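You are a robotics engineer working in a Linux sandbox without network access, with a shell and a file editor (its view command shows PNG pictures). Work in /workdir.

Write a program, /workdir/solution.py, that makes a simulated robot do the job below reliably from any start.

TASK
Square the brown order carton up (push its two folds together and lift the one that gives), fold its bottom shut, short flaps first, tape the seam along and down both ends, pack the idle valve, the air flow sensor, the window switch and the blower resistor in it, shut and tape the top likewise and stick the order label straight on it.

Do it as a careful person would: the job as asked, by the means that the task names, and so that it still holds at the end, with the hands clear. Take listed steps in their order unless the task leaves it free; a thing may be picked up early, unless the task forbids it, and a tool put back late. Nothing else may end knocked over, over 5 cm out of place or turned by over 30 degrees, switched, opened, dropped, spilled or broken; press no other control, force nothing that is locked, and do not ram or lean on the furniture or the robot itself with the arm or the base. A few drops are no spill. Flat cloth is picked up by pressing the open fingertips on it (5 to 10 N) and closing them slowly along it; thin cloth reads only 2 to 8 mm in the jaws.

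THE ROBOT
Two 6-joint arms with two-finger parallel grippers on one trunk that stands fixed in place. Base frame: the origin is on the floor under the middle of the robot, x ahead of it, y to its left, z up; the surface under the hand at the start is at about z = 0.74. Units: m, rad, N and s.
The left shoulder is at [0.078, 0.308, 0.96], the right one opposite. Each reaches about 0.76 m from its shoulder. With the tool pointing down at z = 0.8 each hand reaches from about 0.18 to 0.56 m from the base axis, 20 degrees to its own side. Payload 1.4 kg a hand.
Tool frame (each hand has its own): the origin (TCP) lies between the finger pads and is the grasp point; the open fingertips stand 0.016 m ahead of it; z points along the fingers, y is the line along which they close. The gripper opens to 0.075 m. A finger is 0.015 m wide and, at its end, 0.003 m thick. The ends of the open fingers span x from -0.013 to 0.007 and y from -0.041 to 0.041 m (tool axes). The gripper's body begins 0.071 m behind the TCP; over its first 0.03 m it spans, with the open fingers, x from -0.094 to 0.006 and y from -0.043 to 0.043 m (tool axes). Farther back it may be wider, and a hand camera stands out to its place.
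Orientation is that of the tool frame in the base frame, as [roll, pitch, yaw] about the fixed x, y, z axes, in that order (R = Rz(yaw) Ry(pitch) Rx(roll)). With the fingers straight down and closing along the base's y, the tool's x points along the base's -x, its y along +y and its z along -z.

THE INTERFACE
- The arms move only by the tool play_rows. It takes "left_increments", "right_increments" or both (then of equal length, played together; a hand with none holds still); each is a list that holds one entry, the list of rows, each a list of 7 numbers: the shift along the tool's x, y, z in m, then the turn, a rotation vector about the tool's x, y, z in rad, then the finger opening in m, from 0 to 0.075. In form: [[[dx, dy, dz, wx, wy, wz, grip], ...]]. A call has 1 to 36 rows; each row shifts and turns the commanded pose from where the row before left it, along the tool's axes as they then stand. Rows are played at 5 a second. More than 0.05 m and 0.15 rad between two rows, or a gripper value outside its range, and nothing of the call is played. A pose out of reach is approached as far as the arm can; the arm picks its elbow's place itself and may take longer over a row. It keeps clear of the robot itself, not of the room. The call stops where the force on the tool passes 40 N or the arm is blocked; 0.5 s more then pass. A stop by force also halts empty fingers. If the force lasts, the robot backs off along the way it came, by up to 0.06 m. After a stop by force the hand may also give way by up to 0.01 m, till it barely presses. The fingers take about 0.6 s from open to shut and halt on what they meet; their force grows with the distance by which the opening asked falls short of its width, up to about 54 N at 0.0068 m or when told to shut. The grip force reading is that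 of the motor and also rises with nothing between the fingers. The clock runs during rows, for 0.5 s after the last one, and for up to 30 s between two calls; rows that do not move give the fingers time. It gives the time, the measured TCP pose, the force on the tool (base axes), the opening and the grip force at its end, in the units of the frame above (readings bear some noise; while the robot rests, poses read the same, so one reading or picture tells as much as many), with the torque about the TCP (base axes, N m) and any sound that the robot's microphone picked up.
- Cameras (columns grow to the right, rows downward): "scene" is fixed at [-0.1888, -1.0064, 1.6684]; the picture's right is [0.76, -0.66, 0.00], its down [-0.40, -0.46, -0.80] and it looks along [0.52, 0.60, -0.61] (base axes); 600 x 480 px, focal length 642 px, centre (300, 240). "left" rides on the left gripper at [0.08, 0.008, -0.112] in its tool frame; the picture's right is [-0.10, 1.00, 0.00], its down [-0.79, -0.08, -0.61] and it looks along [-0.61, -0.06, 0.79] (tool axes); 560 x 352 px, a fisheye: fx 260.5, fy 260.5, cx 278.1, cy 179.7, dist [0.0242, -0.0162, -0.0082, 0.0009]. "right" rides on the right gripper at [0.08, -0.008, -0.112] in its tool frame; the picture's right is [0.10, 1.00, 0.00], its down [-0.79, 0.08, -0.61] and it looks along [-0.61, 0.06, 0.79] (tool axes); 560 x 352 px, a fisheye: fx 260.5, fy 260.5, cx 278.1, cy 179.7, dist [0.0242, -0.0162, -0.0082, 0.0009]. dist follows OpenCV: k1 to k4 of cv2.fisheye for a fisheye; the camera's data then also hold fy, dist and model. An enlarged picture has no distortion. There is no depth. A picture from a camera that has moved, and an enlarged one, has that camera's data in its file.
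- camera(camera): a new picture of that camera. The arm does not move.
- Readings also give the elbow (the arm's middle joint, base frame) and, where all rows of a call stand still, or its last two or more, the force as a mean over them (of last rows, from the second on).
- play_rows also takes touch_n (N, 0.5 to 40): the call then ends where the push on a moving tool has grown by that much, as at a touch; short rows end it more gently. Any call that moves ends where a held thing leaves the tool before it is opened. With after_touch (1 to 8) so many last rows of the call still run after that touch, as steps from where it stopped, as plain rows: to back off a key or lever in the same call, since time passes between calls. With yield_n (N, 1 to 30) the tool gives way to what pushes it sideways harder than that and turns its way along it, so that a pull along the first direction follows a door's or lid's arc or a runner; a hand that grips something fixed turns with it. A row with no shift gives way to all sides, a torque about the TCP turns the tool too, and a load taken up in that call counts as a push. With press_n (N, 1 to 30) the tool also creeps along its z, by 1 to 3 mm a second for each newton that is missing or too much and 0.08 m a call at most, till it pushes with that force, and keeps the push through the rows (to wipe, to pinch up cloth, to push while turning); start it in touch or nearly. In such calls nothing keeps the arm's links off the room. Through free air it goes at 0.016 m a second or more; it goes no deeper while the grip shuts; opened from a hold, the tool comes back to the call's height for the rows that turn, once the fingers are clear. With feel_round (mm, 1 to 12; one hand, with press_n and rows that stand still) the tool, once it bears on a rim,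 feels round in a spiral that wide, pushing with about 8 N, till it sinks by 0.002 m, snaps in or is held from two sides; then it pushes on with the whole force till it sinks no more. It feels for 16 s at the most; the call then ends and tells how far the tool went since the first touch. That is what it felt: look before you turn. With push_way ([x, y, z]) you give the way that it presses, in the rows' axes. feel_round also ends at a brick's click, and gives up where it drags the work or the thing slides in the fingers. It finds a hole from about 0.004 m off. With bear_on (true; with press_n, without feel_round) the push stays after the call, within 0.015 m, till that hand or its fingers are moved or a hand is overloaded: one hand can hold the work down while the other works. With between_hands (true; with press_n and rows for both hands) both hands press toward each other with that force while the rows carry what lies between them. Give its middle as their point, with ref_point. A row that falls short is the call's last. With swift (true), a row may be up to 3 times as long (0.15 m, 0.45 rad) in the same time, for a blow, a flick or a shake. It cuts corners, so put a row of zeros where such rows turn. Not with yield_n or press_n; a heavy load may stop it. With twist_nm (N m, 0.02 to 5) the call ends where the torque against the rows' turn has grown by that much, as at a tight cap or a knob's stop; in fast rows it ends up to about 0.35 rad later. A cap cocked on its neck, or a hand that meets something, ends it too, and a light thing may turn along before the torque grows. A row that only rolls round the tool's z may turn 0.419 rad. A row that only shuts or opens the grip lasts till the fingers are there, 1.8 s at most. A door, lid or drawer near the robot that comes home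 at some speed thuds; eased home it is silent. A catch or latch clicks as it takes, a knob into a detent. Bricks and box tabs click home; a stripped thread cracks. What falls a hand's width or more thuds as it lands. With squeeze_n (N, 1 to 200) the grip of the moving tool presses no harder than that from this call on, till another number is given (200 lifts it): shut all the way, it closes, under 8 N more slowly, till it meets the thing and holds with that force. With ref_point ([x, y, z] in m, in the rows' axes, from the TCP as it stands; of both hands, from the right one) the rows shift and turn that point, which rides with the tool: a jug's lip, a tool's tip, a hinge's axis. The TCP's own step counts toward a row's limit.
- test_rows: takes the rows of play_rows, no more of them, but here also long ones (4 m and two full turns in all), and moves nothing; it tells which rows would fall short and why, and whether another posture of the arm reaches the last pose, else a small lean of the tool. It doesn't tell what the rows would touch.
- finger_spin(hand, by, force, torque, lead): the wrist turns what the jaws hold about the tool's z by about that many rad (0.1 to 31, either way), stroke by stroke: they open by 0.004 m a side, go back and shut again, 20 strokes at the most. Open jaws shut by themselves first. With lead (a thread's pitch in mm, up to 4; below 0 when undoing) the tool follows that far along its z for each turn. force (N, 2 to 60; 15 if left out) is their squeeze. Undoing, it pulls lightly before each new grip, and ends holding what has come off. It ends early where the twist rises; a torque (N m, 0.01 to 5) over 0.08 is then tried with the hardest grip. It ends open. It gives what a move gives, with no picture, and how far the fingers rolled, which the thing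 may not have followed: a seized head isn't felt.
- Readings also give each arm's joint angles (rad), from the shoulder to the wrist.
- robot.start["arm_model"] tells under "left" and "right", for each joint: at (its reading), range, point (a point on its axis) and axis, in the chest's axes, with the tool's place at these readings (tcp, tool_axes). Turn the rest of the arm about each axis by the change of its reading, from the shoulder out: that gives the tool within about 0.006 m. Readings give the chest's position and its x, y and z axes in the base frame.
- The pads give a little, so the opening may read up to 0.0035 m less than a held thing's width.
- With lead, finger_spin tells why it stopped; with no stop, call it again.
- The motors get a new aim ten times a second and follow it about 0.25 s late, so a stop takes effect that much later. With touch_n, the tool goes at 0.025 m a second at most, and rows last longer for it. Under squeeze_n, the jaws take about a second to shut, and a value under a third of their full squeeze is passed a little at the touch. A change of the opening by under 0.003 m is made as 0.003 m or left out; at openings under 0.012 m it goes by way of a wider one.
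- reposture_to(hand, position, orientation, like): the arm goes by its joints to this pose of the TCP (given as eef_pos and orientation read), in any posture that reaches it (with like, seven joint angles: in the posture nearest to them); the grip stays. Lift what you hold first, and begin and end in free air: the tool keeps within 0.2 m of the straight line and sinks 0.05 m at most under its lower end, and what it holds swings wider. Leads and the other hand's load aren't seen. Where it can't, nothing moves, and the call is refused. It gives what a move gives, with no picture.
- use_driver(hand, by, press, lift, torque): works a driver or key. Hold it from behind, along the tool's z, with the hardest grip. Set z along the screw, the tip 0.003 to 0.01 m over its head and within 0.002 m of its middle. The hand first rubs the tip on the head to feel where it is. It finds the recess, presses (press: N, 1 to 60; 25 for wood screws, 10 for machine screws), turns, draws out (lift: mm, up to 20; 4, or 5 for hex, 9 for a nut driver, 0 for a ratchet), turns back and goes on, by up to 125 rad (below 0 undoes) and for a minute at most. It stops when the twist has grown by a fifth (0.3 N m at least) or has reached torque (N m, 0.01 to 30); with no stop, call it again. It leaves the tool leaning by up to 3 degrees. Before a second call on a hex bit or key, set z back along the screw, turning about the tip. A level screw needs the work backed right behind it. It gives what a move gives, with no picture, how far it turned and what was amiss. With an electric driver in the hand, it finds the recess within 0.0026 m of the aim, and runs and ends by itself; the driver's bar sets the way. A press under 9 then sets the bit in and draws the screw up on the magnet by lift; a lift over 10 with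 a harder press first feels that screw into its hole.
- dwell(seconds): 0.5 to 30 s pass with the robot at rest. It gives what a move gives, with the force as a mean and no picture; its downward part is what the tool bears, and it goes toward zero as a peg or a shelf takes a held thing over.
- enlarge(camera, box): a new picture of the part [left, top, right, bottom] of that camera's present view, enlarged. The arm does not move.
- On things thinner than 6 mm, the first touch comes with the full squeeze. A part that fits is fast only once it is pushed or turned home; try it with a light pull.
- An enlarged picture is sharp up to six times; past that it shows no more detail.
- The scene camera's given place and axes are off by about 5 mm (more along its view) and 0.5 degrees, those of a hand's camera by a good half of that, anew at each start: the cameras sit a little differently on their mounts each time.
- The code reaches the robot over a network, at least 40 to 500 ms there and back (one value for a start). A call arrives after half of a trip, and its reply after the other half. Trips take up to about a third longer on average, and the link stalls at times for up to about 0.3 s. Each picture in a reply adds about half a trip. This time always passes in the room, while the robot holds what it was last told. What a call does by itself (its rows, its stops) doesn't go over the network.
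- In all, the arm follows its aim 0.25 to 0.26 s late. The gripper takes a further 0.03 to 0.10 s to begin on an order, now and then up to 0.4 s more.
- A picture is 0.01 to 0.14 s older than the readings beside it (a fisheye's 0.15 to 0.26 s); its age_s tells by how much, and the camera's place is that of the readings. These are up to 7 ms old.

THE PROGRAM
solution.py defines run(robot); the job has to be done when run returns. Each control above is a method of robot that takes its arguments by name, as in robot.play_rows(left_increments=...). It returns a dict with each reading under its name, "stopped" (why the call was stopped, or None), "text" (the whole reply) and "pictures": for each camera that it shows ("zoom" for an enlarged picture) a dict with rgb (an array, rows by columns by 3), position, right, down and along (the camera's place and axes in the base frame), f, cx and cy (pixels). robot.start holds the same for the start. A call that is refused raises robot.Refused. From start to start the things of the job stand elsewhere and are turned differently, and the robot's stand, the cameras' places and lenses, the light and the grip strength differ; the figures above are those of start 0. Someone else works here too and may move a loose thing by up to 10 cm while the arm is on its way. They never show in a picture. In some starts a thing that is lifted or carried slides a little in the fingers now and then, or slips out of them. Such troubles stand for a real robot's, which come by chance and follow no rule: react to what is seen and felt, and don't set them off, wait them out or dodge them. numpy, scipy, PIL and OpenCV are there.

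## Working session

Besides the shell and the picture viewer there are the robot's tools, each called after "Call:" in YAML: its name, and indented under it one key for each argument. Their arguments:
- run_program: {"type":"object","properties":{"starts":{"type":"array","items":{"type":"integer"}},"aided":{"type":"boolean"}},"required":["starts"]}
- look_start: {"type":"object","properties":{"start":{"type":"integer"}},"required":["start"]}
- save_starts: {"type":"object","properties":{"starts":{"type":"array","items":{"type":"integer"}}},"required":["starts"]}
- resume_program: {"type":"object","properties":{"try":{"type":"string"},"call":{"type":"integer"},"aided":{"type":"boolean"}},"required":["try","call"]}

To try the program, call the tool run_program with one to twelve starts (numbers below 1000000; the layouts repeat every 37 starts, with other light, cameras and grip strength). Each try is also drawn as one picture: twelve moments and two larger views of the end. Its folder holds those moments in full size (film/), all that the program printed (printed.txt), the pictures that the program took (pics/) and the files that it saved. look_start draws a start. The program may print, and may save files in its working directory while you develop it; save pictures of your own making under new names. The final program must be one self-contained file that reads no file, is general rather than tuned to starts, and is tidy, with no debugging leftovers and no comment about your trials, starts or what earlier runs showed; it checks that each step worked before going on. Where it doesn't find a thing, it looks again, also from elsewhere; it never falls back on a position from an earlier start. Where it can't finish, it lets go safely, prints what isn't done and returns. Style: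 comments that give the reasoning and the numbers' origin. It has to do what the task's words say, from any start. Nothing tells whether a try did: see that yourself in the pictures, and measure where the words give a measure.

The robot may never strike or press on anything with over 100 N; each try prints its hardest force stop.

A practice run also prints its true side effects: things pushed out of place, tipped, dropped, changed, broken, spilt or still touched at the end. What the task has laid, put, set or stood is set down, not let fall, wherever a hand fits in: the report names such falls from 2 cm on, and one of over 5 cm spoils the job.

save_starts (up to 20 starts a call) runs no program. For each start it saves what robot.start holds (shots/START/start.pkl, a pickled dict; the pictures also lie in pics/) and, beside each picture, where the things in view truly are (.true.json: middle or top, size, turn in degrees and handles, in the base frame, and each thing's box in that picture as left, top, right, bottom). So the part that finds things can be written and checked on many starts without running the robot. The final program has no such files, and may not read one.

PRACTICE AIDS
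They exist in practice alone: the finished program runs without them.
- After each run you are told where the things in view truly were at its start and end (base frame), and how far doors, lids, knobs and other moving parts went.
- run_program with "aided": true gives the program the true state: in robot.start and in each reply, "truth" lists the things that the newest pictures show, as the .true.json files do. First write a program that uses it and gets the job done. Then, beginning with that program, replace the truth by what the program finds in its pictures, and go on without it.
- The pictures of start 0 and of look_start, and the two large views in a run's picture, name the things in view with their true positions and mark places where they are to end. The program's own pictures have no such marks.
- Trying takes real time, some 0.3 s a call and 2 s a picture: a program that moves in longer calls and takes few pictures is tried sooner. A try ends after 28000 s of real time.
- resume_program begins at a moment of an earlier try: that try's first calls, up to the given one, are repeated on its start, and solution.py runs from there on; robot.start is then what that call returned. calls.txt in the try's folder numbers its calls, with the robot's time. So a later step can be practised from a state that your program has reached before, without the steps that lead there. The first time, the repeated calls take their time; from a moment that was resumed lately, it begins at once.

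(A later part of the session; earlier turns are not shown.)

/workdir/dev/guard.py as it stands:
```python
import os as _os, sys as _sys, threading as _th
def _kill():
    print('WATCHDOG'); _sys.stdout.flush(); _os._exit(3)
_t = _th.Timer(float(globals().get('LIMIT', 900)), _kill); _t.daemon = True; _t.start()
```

```bash
cd /workdir && wc -l dev/*.py && cat dev/mk.sh && cat tmp/run.py && cat dev/m_kin.py dev/m_arm.py
```

```text
   121 dev/base.py
   101 dev/dbg.py
    30 dev/dry.py
     4 dev/guard.py
    81 dev/kin.py
    24 dev/lay.py
   165 dev/m_arm.py
    59 dev/m_body.py
    37 dev/m_carry.py
    44 dev/m_carton.py
   112 dev/m_erect.py
   112 dev/m_eyes.py
   180 dev/m_find.py
    98 dev/m_fold.py
   171 dev/m_kin.py
   151 dev/m_plan.py
    84 dev/m_tape.py
    37 dev/m_things.py
   131 dev/m_view.py
    14 dev/mont.py
    18 dev/off.py
    54 dev/old_twist.py
    25 dev/x_fold.py
     0 dev/x_gun.py
  1853 total
#!/bin/bash
# usage: mk.sh mod1 mod2 ... (stdin = experiment)
cd /workdir; (for m in "$@"; do cat dev/$m.py; echo; done; cat; cat dev/guard.py) > solution.py; python3 -m py_compile solution.py
def run(robot):
    global TRACE
    TRACE=2
    g=Taping(robot); g.find_all(); save(g,'found'); print('parts',[b.frame[:2,3].round(2) for b in g.solids['parts']])
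    g.open_carton(); g.find_carton(6); save(g,'open')
    c=g.carton; goal=pose((*(c.middle+.01*c.frame[:3,2])[:2],g.table+c.height),c.frame[:3,:3]@rot(X,-90))
    g.turn_over((0,0,-.019),goal); g.find_carton(4); save(g,'up')
import numpy as np
import cv2
from scipy.optimize import least_squares, minimize
from scipy.sparse.csgraph import dijkstra
from scipy.spatial.distance import cdist
from scipy.spatial.transform import Rotation

LEFT, RIGHT = SIDES = ("left", "right")
X, Y, Z = np.eye(3)


class Failed(Exception):
    """A step did not work and could not be put right."""


# ------------------------------------------------------------------ geometry

def length(v):
    return np.linalg.norm(v, axis=-1)


def unit(v):
    v = np.asarray(v, float)
    return v / (length(v)[..., None] + 1e-12)


def dot(a, b):
    return (np.asarray(a) * b).sum(-1)


def cross(a, b):
    a, b = np.asarray(a), np.asarray(b)
    return a[..., [1, 2, 0]] * b[..., [2, 0, 1]] - a[..., [2, 0, 1]] * b[..., [1, 2, 0]]


def turn_by(vector):
    return cv2.Rodrigues(np.asarray(vector, float))[0]


def turn_of(R):
    return Rotation.from_matrix(R).as_rotvec()


def rot(axis, degrees):
    return turn_by(unit(axis) * np.radians(degrees))


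def pose(p=(0, 0, 0), R=np.eye(3)):
    T = np.zeros(np.broadcast_shapes(np.shape(p)[:-1], np.shape(R)[:-2]) + (4, 4))
    T[..., :3, :3], T[..., :3, 3], T[..., 3, 3] = R, p, 1
    return T


def standing(x, y, yaw, z):
    return pose((x, y, z), rot(Z, yaw))


def inv(T):
    return pose(-T[:3, :3].T @ T[:3, 3], T[:3, :3].T)


def at(T, points):
    return np.asarray(points, float) @ T[:3, :3].T + T[:3, 3]


def frame_zx(z, x):
    z = unit(z)
    x = unit(x - z * dot(z, x)[..., None])
    return np.stack([x, cross(z, x), z + 0 * x], -1)


def frame_zy(z, y):
    return frame_zx(z, cross(y, z))


def between(A, B, t):
    turn = turn_of(A[:3, :3].T @ B[:3, :3])
    return pose(A[:3, 3] * (1 - t) + B[:3, 3] * t, A[:3, :3] @ turn_by(turn * t))


def apart(A, B):
    """Distance and angle between two poses."""
    cosine = (np.trace(A[:3, :3].T @ B[:3, :3]) - 1) / 2
    return np.linalg.norm(A[:3, 3] - B[:3, 3]), np.arccos(np.clip(cosine, -1, 1))


def heading(v):
    return np.degrees(np.arctan2(v[1], v[0]))


def wrap(degrees, period=360):
    return (degrees + period / 2) % period - period / 2


# ------------------------------------------------------------------ kinematics
# Lengths and ranges are those of robot.start["arm_model"]: a turntable, three
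# pitch joints in one upright plane, then the wrist's yaw and roll.

FOOT = {LEFT: np.array([0.06, 0.3, 0.96]), RIGHT: np.array([0.06, -0.3, 0.96])}
SHOULDER, UPPER, FORE, WRIST = 0.02, 0.264, 0.2523, 0.074
FORE_BEND = np.arctan2(0.06, 0.245)
WRIST_IN_TOOL = np.array([-0.044, 0, -0.1663])
LOW = np.array([-2.58, -1.536, 0.035, -1.536, -1.536, -2.059])
HIGH = np.array([2.58, 2.059, 3.054, 1.536, 1.536, 2.059])
SWEEP = np.array([0.45, 0.45, 0.4, 0.26, 0.22, 0.2])      # about how far the hand moves for a radian of each joint
TIP = np.array([0, 0, 0.016])
OPEN = 0.075


def arm_plane(q1):
    """Unit vectors along and across the upright plane that the arm works in."""
    zero = np.zeros_like(q1)
    return np.stack([np.cos(q1), np.sin(q1), zero], -1), np.stack([-np.sin(q1), np.cos(q1), zero], -1)


def inverse(side, T):
    """Joint angles for one tool pose or many, and the room left to the nearest limit (rad; 0.1 m of reach is 1)."""
    x, z = T[..., :3, 0], T[..., :3, 2]
    wrist = T[..., :3, :3] @ WRIST_IN_TOOL + T[..., :3, 3] - FOOT[side]
    q1 = np.arctan2(wrist[..., 1], wrist[..., 0])
    out, across = arm_plane(q1)
    pitch = np.arctan2(dot(z, out), z[..., 2]) % (2 * np.pi)
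    q5 = np.arcsin(np.clip(dot(z, across), -1, 1))
    x0 = np.cos(pitch)[..., None] * out - np.sin(pitch)[..., None] * Z
    q6 = np.arctan2(dot(cross(x0, x), z), dot(x0, x))
    r = dot(wrist, out) - WRIST * np.sin(pitch) - SHOULDER
    h = wrist[..., 2] - WRIST * np.cos(pitch)
    span = np.hypot(r, h)
    bend = np.arccos(np.clip((span ** 2 - UPPER ** 2 - FORE ** 2) / (2 * UPPER * FORE), -1, 1))
    q2 = np.arctan2(r, h) - np.arctan2(FORE * np.sin(bend), UPPER + FORE * np.cos(bend))
    q3 = bend + FORE_BEND
    q = np.stack([q1, q2, q3, pitch - q2 - q3, q5, q6], -1)
    return q, np.minimum(np.minimum(q - LOW, HIGH - q).min(-1), 10 * (UPPER + FORE - span))


def skeleton(side, q):
    """Tool pose, and a point and the axis of each joint, for one set of joint angles or many."""
    q = np.asarray(q, float)
    out, across = arm_plane(q[..., 0])
    q2, q3, q4, q5, q6 = (q[..., k, None] for k in range(1, 6))

    def lean(angle):
        return np.sin(angle) * out + np.cos(angle) * Z

    pitch = q2 + q3 + q4
    shoulder = FOOT[side] + SHOULDER * out
    elbow = shoulder + UPPER * lean(q2)
    cuff = elbow + FORE * lean(q2 + q3 - FORE_BEND)
    wrist = cuff + WRIST * lean(pitch)
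    z = np.cos(q5) * lean(pitch) + np.sin(q5) * across
    x0 = lean(pitch + np.pi / 2)
    x = np.cos(q6) * x0 + np.sin(q6) * cross(z, x0)
    R = np.stack([x, cross(z, x), z], -1)
    points = np.stack([FOOT[side] + 0 * out, shoulder, elbow, cuff, wrist, wrist], -2)
    axes = np.stack([Z + 0 * out, across, across, across, -x0, z], -2)
    return pose(wrist - R @ WRIST_IN_TOOL, R), points, axes


def forward(side, q):
    return skeleton(side, q)[0]


def lever(side, q, point):
    """How a point of the tool moves with each joint (6 x 3)."""
    T, points, axes = skeleton(side, q)
    return cross(axes, at(T, point) - points)


def held_at(point, R, in_tool=TIP):
    """The tool pose that puts a point of the tool, by default the fingertips, there."""
    return pose(np.asarray(point, float) - R @ in_tool, R)

# ------------------------------------------------------------------ moving the soft arms
# Each joint is a spring with dry friction. Both figures come from the lag of the
# joint readings behind the command, set against the force and torque readings.

STIFFNESS = np.array([76, 76, 76, 9.6, 9.4, 10])
# Beyond the motors, unseen by the readings, a joint has some play and sags for each metre of the
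# hand's lever. These two come from matching the hand cameras' pictures over many postures.
PLAY = np.radians([0.16, 0.03, 0, 0, 0.09, 0.09])
SAG, HAND_BALANCE = np.radians([0, 1.0, 1.2, 3.2, 6.0, 0]), np.array([-0.04, 0, -0.13])


def friction_lag(q):
    return np.radians([0.38, max(0.3, 1.0 + 0.9 * np.sin(q[1])), 1.05, 0.9, 0.8, 0.67])


class Arm:
    """Where one arm is meant to be, and the command that gets it there."""

    def __init__(self, side, readings):
        self.side, self.readings = side, readings
        self.offset = np.zeros(6)             # how far each joint truly lies from its reading
        self.mount = pose()                   # and the camera from its given place
        self.sliding = np.zeros(6)            # the way each joint last went, -1 to 1
        self.q, self.sent = self.joints, self.reading
        self.trim = np.zeros(6)               # what the spring model leaves unexplained
        self.push, self.push_at = np.zeros(3), TIP
        self.weight, self.weight_at = 0.0, TIP
        self.grip = float(np.clip(self.gap, 0, OPEN))
        self.load = np.zeros((0, 4))          # balls (x, y, z, radius) round what it holds

    @property
    def reading(self):
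        turn = Rotation.from_euler("xyz", self.readings[self.side + "_orientation"])
        return pose(self.readings[self.side + "_eef_pos"], turn.as_matrix())

    def unread(self, q):
        return self.offset - PLAY * self.sliding - SAG * lever(self.side, q, HAND_BALANCE)[:, 2]

    @property
    def joints(self):
        q = inverse(self.side, self.reading)[0]
        return q + self.unread(q)

    @property
    def tool(self):
        return forward(self.side, self.joints)

    @property
    def tip(self):
        return at(self.tool, TIP)

    @property
    def aim(self):
        return forward(self.side, self.q)

    @property
    def gap(self):
        return self.readings[self.side + "_finger_gap"]

    @property
    def force(self):
        return np.array(self.readings[self.side + "_ft_force"])

    def command(self, q, push):
        """The pose to send so that friction, load and push leave the joints at q."""
        self.sliding = np.clip(self.sliding + (q - self.q) / np.radians(0.25), -1, 1)
        self.q, self.push = q, push
        torque = lever(self.side, q, self.push_at) @ push + lever(self.side, q, self.weight_at) @ (self.weight * Z)
        ahead = q - self.unread(q) + friction_lag(q) * self.sliding + self.trim + torque / STIFFNESS
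        return forward(self.side, np.clip(ahead, LOW + [0, 0, 0.3, 0.005, 0.005, 0.005], HIGH - 0.005))


class Arms:
    """Plays joint paths and straight lines on one arm or both."""

    def __init__(self, robot):
        self.robot = robot
        self.readings = dict(robot.start)
        self.arm = {side: Arm(side, self.readings) for side in SIDES}

    def call(self, control, **arguments):
        reply = getattr(self.robot, control)(**arguments)
        self.readings.update(reply)
        return reply

    def play(self, paths, push=None, grip=None, **options):
        """paths: joint angles by side, one per row. push: the force to exert at the end, or one per row.
        grip: the opening, or the first and last one. Gives the reason if it was stopped."""
        count = max(len(path) for path in paths.values())
        targets, openings = {}, {}
        for side, path in paths.items():
            arm = self.arm[side]
            openings[side] = np.linspace(*np.broadcast_to((grip or {}).get(side, arm.grip), 2), count + 1)[1:]
            arm.grip = float(openings[side][-1])
            forces = np.asarray((push or {}).get(side, arm.push), float)
            if forces.ndim == 1:
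                forces = np.linspace(arm.push, forces, count + 1)[1:]
            path = list(path) + [path[-1]] * (count - len(path))
            targets[side] = [arm.command(q, force) for q, force in zip(path, forces)]
        rows = {side: [] for side in paths}
        for k in range(count):
            # A row may span 0.05 m and 0.15 rad at most.
            steps = [np.divide(apart(self.arm[side].sent, targets[side][k]), (0.048, 0.145)) for side in paths]
            pieces = int(1 + np.max(steps))
            for side in paths:
                arm = self.arm[side]
                begin = arm.sent
                for piece in range(1, pieces + 1):
                    T = between(begin, targets[side][k], piece / pieces)
                    step, arm.sent = inv(arm.sent) @ T, T
                    rows[side].append([float(v) for v in (*step[:3, 3], *turn_of(step[:3, :3]), openings[side][k])])
        for first in range(0, max(map(len, rows.values())), 36):
            part = {side + "_increments": [rows[side][first:first + 36]] for side in paths}
            reply = self.call("play_rows", **part, **options)
            stop = reply["stopped"] or ("out of reach" if "out of reach" in reply["text"] else None)
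            if stop:
                # After a stop the robot takes its present pose as the command.
                for side in paths:
                    arm = self.arm[side]
                    arm.q, arm.sent, arm.sliding, arm.push = arm.joints, arm.reading, np.zeros(6), np.zeros(3)
                return stop
        return None

    def line(self, ways, pace=0.025, rest=0, **options):
        """Straight lines through the poses given by side, at pace metres a row."""
        ways = {side: way if isinstance(way, list) else [way] for side, way in ways.items()}
        paths = {side: [] for side in ways}
        now = {side: self.arm[side].aim for side in ways}
        for k in range(max(map(len, ways.values()))):
            goal = {side: way[min(k, len(way) - 1)] for side, way in ways.items()}
            count = int(1 + np.max([np.divide(apart(now[side], goal[side]), (pace, 4 * pace)) for side in ways]))
            for side in ways:
                for i in range(1, count + 1):
                    q, room = inverse(side, between(now[side], goal[side], i / count))
                    if room < -0.1:
                        raise Failed("the %s arm cannot reach" % side)
                    paths[side].append(np.clip(q, LOW, HIGH))
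            now = goal
        return self.play({side: path + path[-1:] * rest for side, path in paths.items()}, **options)

    def stay(self, sides, rows=2, **options):
        return self.play({side: [self.arm[side].q] * rows for side in sides}, **options)

    def set_grip(self, side, opening, rows=4, **options):
        return self.stay([side], rows, grip={side: opening}, **options)

    def settle(self, *sides, within=0.0015):
        """In free air: trim the command until the joints read what they should."""
        for _ in range(3):
            off = [side for side in sides if np.linalg.norm(
                at(self.arm[side].tool, self.arm[side].push_at) - at(self.arm[side].aim, self.arm[side].push_at)) > within]
            if not off:
                return
            for side in off:
                arm = self.arm[side]
                short = arm.q - arm.joints
                wrong = np.abs(short) > np.radians(0.12)
                onward = wrong & (short * arm.sliding > 0.8 * np.abs(short))
                arm.trim = np.clip(arm.trim + short * np.where(onward, 1.0, 0.5 * wrong), -0.06, 0.06)
                arm.sliding = np.where(wrong, np.sign(short), arm.sliding)
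            self.stay(off)

    def wait(self, seconds):
        self.call("dwell", seconds=seconds)
```

```bash
cd /workdir && cat dev/m_body.py dev/m_plan.py
```

```text
# ------------------------------------------------------------------ what may collide
# The arm and hand are a set of balls, everything else is boxes.

# One finger: x, distance outward from its pad, z and radius. It is a triangular
# plate, straight along its +x edge and thickening towards the palm.
FINGER = np.array([[0.000, 0.000, 0.010, 0.006], [-0.008, 0.001, -0.006, 0.009], [-0.003, 0.006, -0.026, 0.010],
                   [-0.031, 0.006, -0.026, 0.011], [-0.008, 0.012, -0.053, 0.016], [-0.045, 0.012, -0.053, 0.018],
                   [-0.078, 0.010, -0.063, 0.016]])
# Palm, motor, camera stalk, camera and the ends of the fingers' rails: x, y, z and radius.
PALM = np.array([[-0.044, 0, -0.092, 0.049], [-0.044, 0, -0.135, 0.036], [0.010, 0, -0.138, 0.014],
                 [0.048, 0, -0.132, 0.014], [0.088, 0, -0.125, 0.028]]
                + [[x, y, -0.08, 0.012] for x in (-0.012, -0.076) for y in (-0.037, 0.037)])
# The four long edges of the shut fingers: where each begins at the tip, and the way it runs.
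RIDGE_START = np.array([[x, y, 0.016] for x in (0.007, -0.008) for y in (0.003, -0.003)])
RIDGE_WAY = np.array([[x, y, -1] for x in (0, -1) for y in (0.36, -0.36)])


def hand_balls(opening):
    fingers = [(FINGER + [0, opening / 2, 0, 0]) * [1, sign, 1, 1] for sign in (1, -1)]
    return np.vstack([np.stack(fingers, 1).reshape(-1, 4), PALM])


def body_balls(side, q, opening, load=np.zeros((0, 4))):
    """Centres (... x n x 3) and radii of the balls of hand, load and arm; the two fingertips come first."""
    T, points, axes = skeleton(side, q)
    riding = np.vstack([hand_balls(opening), load])
    shoulder, elbow, cuff, wrist = (points[..., k, :] for k in range(1, 5))
    # The forearm is cranked: it leaves the elbow 0.06 m off the joint.
    chord = unit(cuff - elbow)
    crank = cuff - 0.245 * (np.cos(FORE_BEND) * chord + np.sin(FORE_BEND) * cross(axes[..., 1, :], chord))
    links = [(wrist, 0.04), (wrist + 0.062 * axes[..., 4, :], 0.044), (cuff, 0.048), (elbow, 0.06)]
    links += [(cuff + t * (crank - cuff), 0.042) for t in (0.2, 0.4, 0.6, 0.8, 1.0)]
    links += [(shoulder + t * (elbow - shoulder), 0.048) for t in (0.0, 0.25, 0.5, 0.75)]
    centres = np.concatenate([riding[:, :3] @ np.swapaxes(T[..., :3, :3], -1, -2) + T[..., None, :3, 3],
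                              np.stack([centre for centre, _ in links], -2)], -2)
    return centres, np.concatenate([riding[:, 3], [radius for _, radius in links]])


class Box:
    """A box, given by a frame and its lowest and highest corner in that frame."""

    SIGNS = np.array([[x, y, z] for x in (-1, 1) for y in (-1, 1) for z in (-1, 1)])

    def __init__(self, frame, low, high):
        self.frame = frame @ pose((np.asarray(low) + high) / 2)
        self.half = (np.asarray(high) - low) / 2

    def distance(self, points):
        """Below 0 inside."""
        beyond = np.abs((points - self.frame[:3, 3]) @ self.frame[:3, :3]) - self.half
        return length(np.maximum(beyond, 0)) + np.minimum(beyond.max(-1), 0)

    def corners(self):
        return at(self.frame, self.SIGNS * self.half)


# The beam that carries both arms, and the mast behind them, as the scene camera shows them.
TRUNK = [Box(pose(), (-0.1, -0.44, 0.77), (0.17, 0.44, 0.85)), Box(pose(), (-0.1, -0.07, 0), (0.04, 0.07, 1.7))]

# ------------------------------------------------------------------ choosing poses and ways

def grid(*values):
    return np.stack(np.meshgrid(*values, indexing="ij"), -1).reshape(-1, len(values)).astype(float)


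def attitudes(side, point, leans=range(-30, 81, 10), swings=range(-45, 46, 15), rolls=range(-105, 106, 15)):
    """Tool orientations near a point: leaning away from the shoulder, swung to the side and rolled (degrees)."""
    lean, swing, roll = grid(leans, swings, rolls).T
    q = np.stack([heading(point - FOOT[side]) + 0 * lean, 0 * lean, 0 * lean, 180 - lean, swing, roll], -1)
    return forward(side, np.radians(q))[:, :3, :3]


def rise(R, normal):
    """By how many degrees the shut fingers rise from a face that their tips touch."""
    return np.degrees(np.arcsin((unit(RIDGE_WAY) @ np.swapaxes(R, -1, -2) @ normal).min(-1)))


def poking(point, R, normal):
    """Tool poses that put the foremost corner of the shut fingertips on a point of a face."""
    corners = RIDGE_START @ np.swapaxes(R, 1, 2)
    return pose(point - corners[np.arange(len(R)), (corners @ normal).argmin(1)], R)


def other(side):
    return LEFT if side == RIGHT else RIGHT


class Planner(Arms):
    """Arms that know what stands round them."""

    def __init__(self, robot):
        super().__init__(robot)
        self.table = 0.74
        self.solids = {"trunk": TRUNK}

    def boxes(self, *without):
        return [box for name, boxes in self.solids.items() if name not in without for box in boxes]

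    def gaps(self, side, q, boxes, opening=None, alone=False):
        """The centre of each ball of the arm and how clear it is of the table, the boxes and the other arm."""
        arm, mate = self.arm[side], self.arm[other(side)]
        centres, radii = body_balls(side, q, arm.grip if opening is None else opening, arm.load)
        free = centres[..., 2] - self.table
        for box in boxes:
            free = np.minimum(free, box.distance(centres))
        # The hand and its load may also meet their own upper arm, whose balls come last.
        riding = len(FINGER) * 2 + len(PALM) + len(arm.load)
        own = length(centres[..., :riding, None, :] - centres[..., None, -4:, :]) - radii[-4:]
        free[..., :riding] = np.minimum(free[..., :riding], own.min(-1))
        if not alone:
            balls, sizes = body_balls(mate.side, mate.q, mate.grip, mate.load)
            free = np.minimum(free, (cdist(centres.reshape(-1, 3), balls) - sizes).min(-1).reshape(free.shape))
        return centres, free - radii

    def strain(self, side, poses, boxes, touching=2, **how):
        """Joint angles, and a cost that passes 1 as a joint nears its limit or a ball, but the first few, a box."""
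        q, room = inverse(side, poses)
        cost = (np.maximum(0.2 - room, 0) / 0.12) ** 2 + 100 * (room < 0)
        near = room > -0.1
        free = self.gaps(side, q[near], boxes, **how)[1][:, touching:]
        cost[near] += ((np.maximum(0.025 - free, 0) / 0.018) ** 3).max(-1)
        return q, cost

    def choose(self, side, steps, boxes=None, liking=None, **how):
        """One pose from each step's options, so that the whole way is easy, clear and smooth. Gives its worst cost too."""
        total = before = None
        trail = []
        for k, options in enumerate(steps):
            q, cost = self.strain(side, options, boxes[k] if boxes else self.boxes(), **how)
            cost = cost + (liking[k] if liking else 0)
            keep = np.argsort(cost)[:400]
            q, cost = q[keep], cost[keep]
            onward = np.zeros((len(q), 1)) if k == 0 else total + 3 * cdist(q, before, "sqeuclidean")
            trail.append((options[keep], cost, onward.argmin(1)))
            total, before = cost + onward.min(1), q
        way, worst, index = [], 0, total.argmin()
        for options, cost, came_from in trail[::-1]:
            way, worst, index = [options[index]] + way, max(worst, cost[index]), came_from[index]
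        return way, worst

    def easiest(self, side, options, moves, boxes, liking=0, **how):
        """The option that is best at its worst when it is carried through these moves, and that cost."""
        costs = np.zeros(len(options))
        for k, move in enumerate(moves):
            hopeful = np.argsort(costs + liking)[:600 if k else None]
            costs[np.setdiff1d(np.arange(len(costs)), hopeful)] = np.inf
            costs[hopeful] = np.maximum(costs[hopeful], self.strain(side, move @ options[hopeful], boxes, **how)[1])
        return options[(costs + liking).argmin()], (costs + liking).min()

    def route(self, side, goal, opening):
        """A clear joint path: the shortest way through a cloud of postures, checked link by link."""
        arm, boxes = self.arm[side], self.boxes()
        ends = np.array([arm.q, goal])
        opening = max(opening, arm.grip)
        end_centres, end_free = self.gaps(side, ends, boxes, opening)

        def link(a, b, step):
            return np.linspace(a, b, 2 + int(np.abs((b - a) * SWEEP).max() / step))

        def clear(a, b, margin):
            # The ends may lie close to something, so the margin opens like a funnel from them.
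            centres, free = self.gaps(side, link(a, b, 0.008), boxes, opening)
            funnel = (end_free[:, None] + 0.2 * length(centres - end_centres[:, None])).min(0)
            return (free > np.minimum(margin, funnel - 0.004)).all()

        random = np.random.default_rng(0)
        tools = forward(side, ends)[random.integers(2, size=150)]
        away = random.uniform((-0.1, -0.1, 0), (0.06, 0.1, 0.25), (150, 3)) - 0.05 * tools[:, :3, 2]
        backed, room = inverse(side, pose(away * random.uniform(0.2, 1, (150, 1))) @ tools)
        loose = ends[0] + random.uniform(size=(150, 1)) * (goal - ends[0]) + random.normal(0, 0.35, (150, 6))
        cloud = np.vstack([backed[room > 0.03], np.clip(loose, LOW + 0.1, HIGH - 0.1)])
        for margin in (0.03, 0.015, 0.005):
            nodes = np.array([*ends, *(q for q in cloud if clear(q, q, margin))]) if not clear(*ends, margin) else ends
            lengths = cdist(nodes * SWEEP, nodes * SWEEP) + 0.02
            for _ in range(300):
                before = dijkstra(lengths, indices=0, return_predecessors=True)[1]
                if before[1] < 0:
                    break
                chain = [1]
                while chain[0]:
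                    chain.insert(0, before[chain[0]])
                links = list(zip(chain, chain[1:]))
                blocked = [pair for pair in links if not clear(*nodes[list(pair)], margin)]
                if not blocked:
                    return [q for pair in links for q in [*link(*nodes[list(pair)], 0.03)[1:], nodes[pair[1]]]]
                for pair in blocked:
                    lengths[pair] = 0
        raise Failed("the %s arm finds no clear way" % side)

    def go(self, side, T, opening=None):
        """Through free air to a pose."""
        opening = self.arm[side].grip if opening is None else opening
        goal, room = inverse(side, T)
        if room < -0.05:
            raise Failed("the %s arm cannot reach" % side)
        for _ in range(3):
            path = self.route(side, np.clip(goal, LOW, HIGH), opening)
            if not self.play({side: path}, push={side: np.zeros(3)}, grip={side: opening}):
                return
        raise Failed("the %s arm is blocked on its way" % side)

    def park(self, side):
        """Drawn in and turned outward, high above the table."""
        T = forward(side, np.radians([-5 if side == LEFT else -35, -15, 85, 75, 0, 0]))
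        if apart(T, self.arm[side].aim)[0] > 0.01:
            self.go(side, T)

    def make_room(self, side):
        self.park(other(side))
```

```bash
cd /workdir && cat dev/m_view.py dev/m_eyes.py dev/m_carton.py dev/m_things.py
```

```text
# ------------------------------------------------------------------ pictures
# Things are told apart by their warmth, the logarithm of red over blue, which shade hardly
# changes. Counted from the blue table's, it is 0.35 for grey, 0.73 for card and over 1.1 for the gun.

class View:
    """One picture. Its frame has x to the right, y down and z along the view."""

    ANGLES = np.linspace(0, 1.3, 400)

    def __init__(self, name, picture):
        self.name, self.rgb = name, np.ascontiguousarray(picture["rgb"])
        self.frame = pose(picture["position"], frame_zx(picture["along"], picture["right"]))
        self.focal = np.array([picture["f"], picture["fy"]])
        self.centre = np.array([picture["cx"], picture["cy"]])
        self.radii = self.ANGLES * np.polyval([*picture["dist"][::-1], 1], self.ANGLES ** 2)
        self.all_rays = np.float32(self.rays(np.indices(self.rgb.shape[:2])[::-1].transpose(1, 2, 0)))
        self.hidden = self.all_rays[..., 2] < 0.5         # the fisheye's picture ends 60 degrees off its axis
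        self.read_colours()

    def read_colours(self):
        logs = np.log(cv2.GaussianBlur(np.float32(self.rgb), (0, 0), 0.6) + 10)
        warmth, light = logs[..., 0] - logs[..., 2], logs.mean(-1)
        blue = (warmth < -0.27) & ~self.hidden
        # The cameras balance their colours as they go; where no table is in sight its usual values serve.
        table = (np.median(warmth[blue]), np.median(light[blue])) if blue.sum() > 3000 else (-0.4, 4.85)
        self.warmth, self.light = warmth - table[0], light - table[1]
        self.off_table = np.zeros_like(blue)
        self.green = logs[..., 1] - (logs[..., 0] + logs[..., 2]) / 2

    def evidence(self, stuff):
        """For each pixel, from 1 if it surely shows that stuff to -1 if surely not."""
        if stuff == "card":
            sure = np.minimum((self.warmth - 0.53) / 0.1, np.maximum(1.2 - self.warmth, 0) / 0.1)
        elif stuff == "gun":
            sure = (self.warmth - 0.93) / 0.15
        elif stuff == "paper":
            sure = np.minimum((self.light - 0.2) / 0.1, (0.2 - np.abs(self.warmth - 0.36)) / 0.06)
            sure = cv2.morphologyEx(sure, cv2.MORPH_CLOSE, np.ones((7, 7)))       # over the print
        else:                                             # anything but the table
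            sure = np.maximum.reduce([(self.warmth - 0.17) / 0.08, (self.green - 0.12) / 0.05, (-self.light - 0.75) / 0.2])
        if stuff in ("card", "gun"):
            # Blur takes about a pixel off these outlines.
            sure = cv2.dilate(sure, cv2.getStructuringElement(cv2.MORPH_CROSS, (3, 3)))
        return np.float32(np.clip(sure, -1, np.where(self.off_table, 0.25, 1))) * ~self.hidden

    def mark_table(self, outline, height):
        """The floor is as brown as the card, so what is not seen against the table proves little."""
        corners = (np.c_[outline, np.full(len(outline), height)] - self.frame[:3, 3]) @ self.frame[:3, :3]
        self.off_table = (self.all_rays @ np.float32(cross(corners, np.roll(corners, -1, 0)).T) > 0).any(-1)

    def project(self, points):
        local = (np.asarray(points) - self.frame[:3, 3]) @ self.frame[:3, :3]
        radius = np.interp(np.arctan2(length(local[..., :2]), local[..., 2]), self.ANGLES, self.radii)
        return unit(local[..., :2]) * radius[..., None] * self.focal + self.centre

    def rays(self, pixels):
        """In the camera's own axes."""
        flat = (np.asarray(pixels) - self.centre) / self.focal
        angle = np.interp(length(flat), self.radii, self.ANGLES)[..., None]
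        return np.concatenate([unit(flat) * np.sin(angle), np.cos(angle)], -1)

    def sample(self, image, points, beyond=0):
        """An image of this picture's size, read where a sheet of points appears."""
        return cv2.remap(np.float32(image), np.float32(self.project(points)), None, cv2.INTER_LINEAR, borderValue=beyond)

    def hide(self, centres, radii):
        """Mark what these balls cover; those that hold the camera itself cover nothing."""
        local = (centres - self.frame[:3, 3]) @ self.frame[:3, :3]
        ahead = length(local) > radii + 0.05
        cones = np.arcsin((radii[ahead] + 0.004) / length(local[ahead]))
        self.hidden |= (self.all_rays @ np.float32(unit(local[ahead]).T) > np.float32(np.cos(cones))).any(-1)

    def hide_boxes(self, boxes, margin=0.006):
        for box in boxes:
            into = inv(box.frame) @ self.frame
            rays = self.all_rays @ into[:3, :3].T + 1e-9
            middle, half = -into[:3, 3] / rays, (box.half + margin) / np.abs(rays)
            self.hidden |= np.maximum((middle - half).max(-1), 0) < (middle + half).min(-1)


class Patch:
    """A view's evidence round a point, as a camera without distortion would show it."""

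    def __init__(self, view, stuff, point, radius):
        way = point - view.frame[:3, 3]
        self.frame = pose(view.frame[:3, 3], frame_zx(way, view.frame[:3, 0]))
        self.half = int(np.clip(radius / 0.0012, 70, 180))
        self.focal = self.half / np.tan(np.arcsin(min(radius / length(way), 0.82)))
        rows, columns = (np.indices((2 * self.half, 2 * self.half)) - self.half) / self.focal
        rays = np.dstack([columns, rows, np.ones_like(rows)])
        # Each pixel counts as much as it covers of the real picture.
        self.evidence = view.sample(view.evidence(stuff), at(self.frame, rays))
        self.evidence *= (view.focal[0] / self.focal) ** 2 / length(rays) ** 3

    def under(self, solids):
        """The evidence within the outline of some convex solids, each given by its corners."""
        mask = np.zeros(self.evidence.shape, np.uint8)
        for corners in solids:
            local = (corners - self.frame[:3, 3]) @ self.frame[:3, :3]
            pixels = local[:, :2] / np.maximum(local[:, 2:], 0.01) * self.focal + self.half
            cv2.fillConvexPoly(mask, cv2.convexHull(np.int32(16 * pixels)), 1, shift=4)
        return self.evidence[mask.view(bool)]


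def fit(patches, model, guess, spread, rounds=20):
    """The numbers for which a model's outline holds the most evidence, found by ever narrower trials.
    Also gives the mean evidence within that outline: near 1 if the thing is really there."""
    random, count = np.random.default_rng(0), 12 + 4 * len(guess)
    middle, shape = np.zeros(len(guess)), np.eye(len(guess))

    def evidence(steps):
        solids = model(*(guess + steps * spread))
        return np.concatenate([patch.under(solids) for patch in patches])

    for _ in range(rounds):
        trials = random.multivariate_normal(middle, shape, count)
        best = trials[np.argsort([10 * steps @ steps - evidence(steps).sum() for steps in trials])[:count // 4]]
        shape = 0.55 * shape + 0.45 * (best - middle).T @ (best - middle) / len(best)
        middle = best.mean(0)
    return guess + middle * spread, evidence(middle).sum() / (np.abs(evidence(middle)).sum() + 30)


def patches_of(views, stuff, point, radius, most=5):
    """Of the views that show the most of that stuff there."""
    patches = [Patch(view, stuff, np.asarray(point), radius) for view in views]
    return sorted(patches, key=lambda patch: -patch.under([point + radius * Box.SIGNS / 3]).clip(0).sum())[:most]


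def corners_of(boxes):
    return [box.corners() for box in boxes]

# ------------------------------------------------------------------ looking round
# The readings are off by a degree or two in every joint, anew at each start. Both hands
# first take pictures from these postures (degrees; left, right). They stay 0.12 m over the table
# and short of the sheet's stand, see all of the table twice, and tell the joints' errors apart.

TOUR = np.radians([[[-35, 5, 80, 60, -40, -105], [-55, -5, 95, 75, 30, -10]],
                   [[-65, 30, 60, 65, 20, -35], [-55, -5, 140, 10, 45, 10]],
                   [[-30, -5, 90, 70, 0, -5], [-20, -40, 120, 60, 20, 40]],
                   [[-75, 0, 145, 35, 75, 60], [-30, -45, 130, 30, -5, -20]],
                   [[-25, -10, 75, 70, -10, -80], [25, -5, 110, 75, -30, -25]],
                   [[10, -25, 105, 50, -40, -5], [55, 0, 70, 75, -10, -10]],
                   [[30, -15, 140, 30, -35, -50], [50, 20, 55, 75, -25, 60]]])


def matched_rays(views):
    """For each two views, the rays to the features that both show."""
    sift, found, pairs = cv2.SIFT_create(1500, contrastThreshold=0.02), [], {}
    for view in views:
        points, looks = sift.detectAndCompute(cv2.cvtColor(view.rgb, cv2.COLOR_RGB2GRAY), np.uint8(~view.hidden))
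        if len(points) < 2:
            raise Failed("a hand's camera shows nothing")
        found.append((view.rays([point.pt for point in points]), np.sqrt(looks / looks.sum(1, keepdims=True))))
    for i, j in zip(*np.triu_indices(len(views), 1)):
        alike = found[i][1] @ found[j][1].T
        best, (second, first) = alike.argmax(1), np.partition(alike, -2, 1)[:, -2:].T
        sure = (1 - first < 0.6 * (1 - second)) & (alike.argmax(0)[best] == np.arange(len(best)))
        if sure.sum() >= 15:
            pairs[i, j] = found[i][0][sure], found[j][0][best[sure]]
    return pairs


def calibrate(views):
    """The joint offsets and camera mounts with which matched rays meet; the views' frames are put right too.
    Gives six offsets and the mount's shift and turn for each arm."""
    pairs, count = matched_rays(views), len(views)
    # The spread of each unknown, as the robot's description has it; each single posture may be off by 0.06 degrees.
    spread = np.r_[np.tile([0.02, 0.008, 0.008, 0.06, 0.04, 0.06] + [0.002, 0.002, 0.006] + [0.005] * 3, 2), [0.001] * 6 * count]
    mounts = [inv(forward(view.name, view.joints)) @ view.frame for view in views]
    errors = np.zeros(len(spread))
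    for tolerance in (0.05, 0.02, 0.008, 0.004, 0.002, 0.002, 0.002):
        effects = np.zeros((count, 6, len(errors)))       # of each unknown on each camera's place and turn
        for k, view in enumerate(views):
            arm, own = 12 * SIDES.index(view.name) + np.arange(12), 24 + 6 * k + np.arange(6)
            tool, points, axes = skeleton(view.name, view.joints + errors[arm[:6]] + errors[own])
            view.frame = tool @ mounts[k] @ pose(errors[arm[6:9]], turn_by(errors[arm[9:]]))
            effects[k][:, arm[:6]] = effects[k][:, own] = np.c_[cross(axes, view.frame[:3, 3] - points), axes].T
            effects[k][:3, arm[6:9]] = effects[k][3:, arm[9:]] = view.frame[:3, :3]
        curvature, slope = np.diag(spread ** -2), errors / spread ** 2
        for (i, j), (a, b) in pairs.items():
            a, b = a @ views[i].frame[:3, :3].T, b @ views[j].frame[:3, :3].T
            base = views[i].frame[:3, 3] - views[j].frame[:3, 3]
            scale = np.hypot(length(cross(a, base)), length(cross(b, base)))
            miss = cross(a, b) @ base / scale
            shift = cross(a, b) - np.outer(cross(a, b) @ unit(base), unit(base))
            rows = np.c_[shift, cross(a, cross(b, base)), -shift, cross(b, cross(base, a))] / scale[:, None]
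            weighed = rows.T / (1 + (miss / tolerance) ** 2) ** 2 / 0.002 ** 2
            effect = np.vstack(effects[[i, j]])
            curvature += effect.T @ (weighed @ rows) @ effect
            slope += effect.T @ (weighed @ miss)
        errors -= np.linalg.solve(curvature, slope)
    return errors[:24].reshape(2, 12)


class Seeing(Planner):

    def look(self, side):
        arm = self.arm[side]
        view = View(side, self.call("camera", camera=side)["pictures"][side])
        view.joints, view.frame = arm.joints, arm.tool @ inv(arm.reading) @ view.frame @ arm.mount
        for body in self.arm.values():
            centres, radii = body_balls(body.side, body.joints, body.gap, body.load)
            view.hide(centres, radii)
        return view

    def survey(self):
        """Pictures of the whole table, which also calibrate the arms."""
        views = []
        for arm in self.arm.values():
            arm.grip = 0
        for postures in TOUR:
            rows = 3 + int(max(np.abs((q - self.arm[side].q) * SWEEP).max() for side, q in zip(SIDES, postures)) / 0.03)
            if self.play({side: [*np.linspace(self.arm[side].q, q, rows), q, q] for side, q in zip(SIDES, postures)}):
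                raise Failed("the arms are blocked")
            views += [self.look(side) for side in SIDES]
        for arm, errors in zip(self.arm.values(), calibrate(views)):
            arm.offset, arm.mount = errors[:6], pose(errors[6:9], turn_by(errors[9:]))
            arm.q = arm.q + arm.offset
        self.eye = {view.name: (inv(self.arm[view.name].tool) @ view.frame, view, ~view.hidden) for view in views[-2:]}
        return views

    def share_seen(self, side, tools, points):
        """How many of these points the hand's camera shows beside the fingers, for each tool pose."""
        mount, view, clear = self.eye[side]
        cameras = tools @ mount
        local = (points - cameras[:, None, :3, 3]) @ cameras[:, :3, :3]
        return view.sample(clear, at(view.frame, local)).mean(1)

    def look_at(self, side, points, distance, again=0):
        """Move the hand no more than it takes to see the points from above, and look. Each time again it goes elsewhere."""
        arm, middle = self.arm[side], points.mean(0)
        random = np.random.default_rng(again)
        q = np.clip(arm.q + random.normal(0, 0.7, (6000, 6)) * random.uniform(size=(6000, 1)), LOW + 0.1, HIGH - 0.1)
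        tools = forward(side, q)
        way = middle - (tools @ self.eye[side][0])[:, :3, 3]
        travel = np.abs((q - arm.q) * SWEEP).max(1)
        costs = (2 * np.abs(travel - 0.2 * (again > 0)) - 3 * self.share_seen(side, tools, points) + 1.5 * unit(way)[:, 2]
                 + 2 * np.log(length(way) / distance) ** 2 + 10 * (q[:, 2] < 0.6))
        good = np.argsort(costs)[:500]
        cramped = self.gaps(side, q[good], self.boxes())[1].min(1) < 0.035
        self.go(side, tools[good[cramped.argmin()]])
        return self.look(side)

# ------------------------------------------------------------------ the carton
# Sizes between the creases, as measured on the carton; its weight in N as read while it hangs in the jaws.

LONG, SHORT, WALL, FLAP, CARD, CARTON_WEIGHT = 0.24, 0.17, 0.101, 0.085, 0.004, 1.1
NEAR, FAR = ENDS = ("near", "far")
INWARD = {NEAR: 0, RIGHT: 90, FAR: 180, LEFT: 270}


class Carton:
    """The opened carton. Its frame lies amid the creases of the end in work, x along the seam, z out of that end.
    Its height runs from there to the other end, with that end's flaps while they are open."""

    def __init__(self, frame, height, shear=0.0, folded=None):
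        self.frame, self.height, self.shear = frame, height, shear
        self.folded = dict(folded or dict.fromkeys(INWARD, 0.0))

    @property
    def middle(self):
        return at(self.frame, -WALL / 2 * Z)

    def moved(self, x=0.0, y=0.0, yaw=0.0, shear=0.0):
        move = standing(x, y, yaw, 0)
        return Carton(pose(self.middle) @ move @ pose(-self.middle) @ self.frame, self.height, self.shear + shear, self.folded)

    def crease(self, edge):
        """A frame on a flap's crease, x inward. The short flaps are creased one thickness lower."""
        R, shear = rot(Z, INWARD[edge]), rot(Z, self.shear)
        if edge in ENDS:
            return self.frame @ pose(R @ (-LONG / 2, 0, -CARD), shear @ R)
        return self.frame @ pose(shear @ R @ (-SHORT / 2, 0, 0), R)

    def flap(self, edge, angle=None):
        """That frame turned with the flap, which runs along its z."""
        return self.crease(edge) @ pose(R=rot(Y, self.folded[edge] if angle is None else angle))

    def boxes(self, **angles):
        boxes = []
        for edge in INWARD:
            crease, half = self.crease(edge), np.array([CARD, SHORT if edge in ENDS else LONG, 0]) / 2
            depth = self.height - 2 * CARD * (edge in ENDS)
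            flap = crease @ pose(R=rot(Y, angles.get(edge, self.folded[edge])))
            boxes += [Box(crease, -half - depth * Z, half), Box(flap, -half, half + FLAP * Z)]
        return boxes

# ------------------------------------------------------------------ the other things
# Sizes as measured on them. The tape gun's frame lies amid it as it lies on its side:
# x towards the nose, z up. It rolls towards its -y.

GUN_HALF, GUN_WEIGHT, GUN_BALANCE = 0.029, 4.2, np.array([0.01, 0, 0])
ROLLER, ROLLER_RADIUS = np.array([0.141, -0.05, 0.003]), 0.0125
ROLL, ROLL_RADIUS, HANDLE_Y = np.array([0.036, 0.0085, 0]), 0.054, -0.0175
GUN_BALLS = np.array([[*(ROLLER + z * Z), ROLLER_RADIUS] for z in (0.013, -0.013)] + [[0.1, -0.025, 0, 0.025], [*ROLL, 0.058]]
                     + [[x, HANDLE_Y, 0, 0.018] for x in (-0.04, -0.075, -0.11, -0.14)])
GUN_SHAPE = [np.array([ROLL + ROLL_RADIUS * rot(Z, angle) @ X + z * Z for angle in range(0, 360, 20) for z in (-0.027, 0.027)]),
             Box(pose(), (-0.1535, HANDLE_Y - 0.011, -0.018), (-0.023, HANDLE_Y + 0.011, 0.014)).corners()]
LABEL, FEEDER_HEIGHT = np.array([0.114, 0.076, 0]), 0.075
PART = np.array([0.074, 0.044, 0.031])        # the four parts are within 0.006 of this


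def gun_boxes(gun):
    return [Box(gun, (-0.02, -0.05, -GUN_HALF), (0.092, 0.063, GUN_HALF)), Box(gun, (0.09, -0.063, -GUN_HALF), (0.154, -0.01, GUN_HALF)),
            Box(gun, (-0.154, -0.03, -0.018), (-0.02, -0.005, 0.016))]


def feeder_boxes(label):
    """The label's x runs from its free end into the feeder."""
    return [Box(label, (-0.033, -0.06, -FEEDER_HEIGHT), (0.085, 0.06, 0))]


def sheet_boxes(foot):
    """The instruction sheet, leaning back along x from the middle of its foot, and the stand behind it."""
    return [Box(foot @ pose(R=rot(Y, 30)), (0, -0.215, 0), (0.06, 0.215, 0.315)), Box(foot, (0.08, -0.215, 0), (0.26, 0.215, 0.12))]


def flat_boxes(flat):
    """The flat carton's layers. Its frame lies on the table under the lower long wall, x towards the fold that gives."""
    half, gap = WALL / 2 + FLAP, CARD / 2
    return [Box(flat, (gap - LONG / 2, -half, 0), (LONG / 2, half, CARD)),
            Box(flat @ pose(-LONG / 2 * X, rot(Y, -2)), (gap, CARD - half, 0.003), (SHORT + gap, half - CARD, 0.007)),
            Box(flat, (SHORT - LONG / 2 + gap, -half, 0.005), (SHORT + LONG / 2 - gap, half, 0.013))]
```

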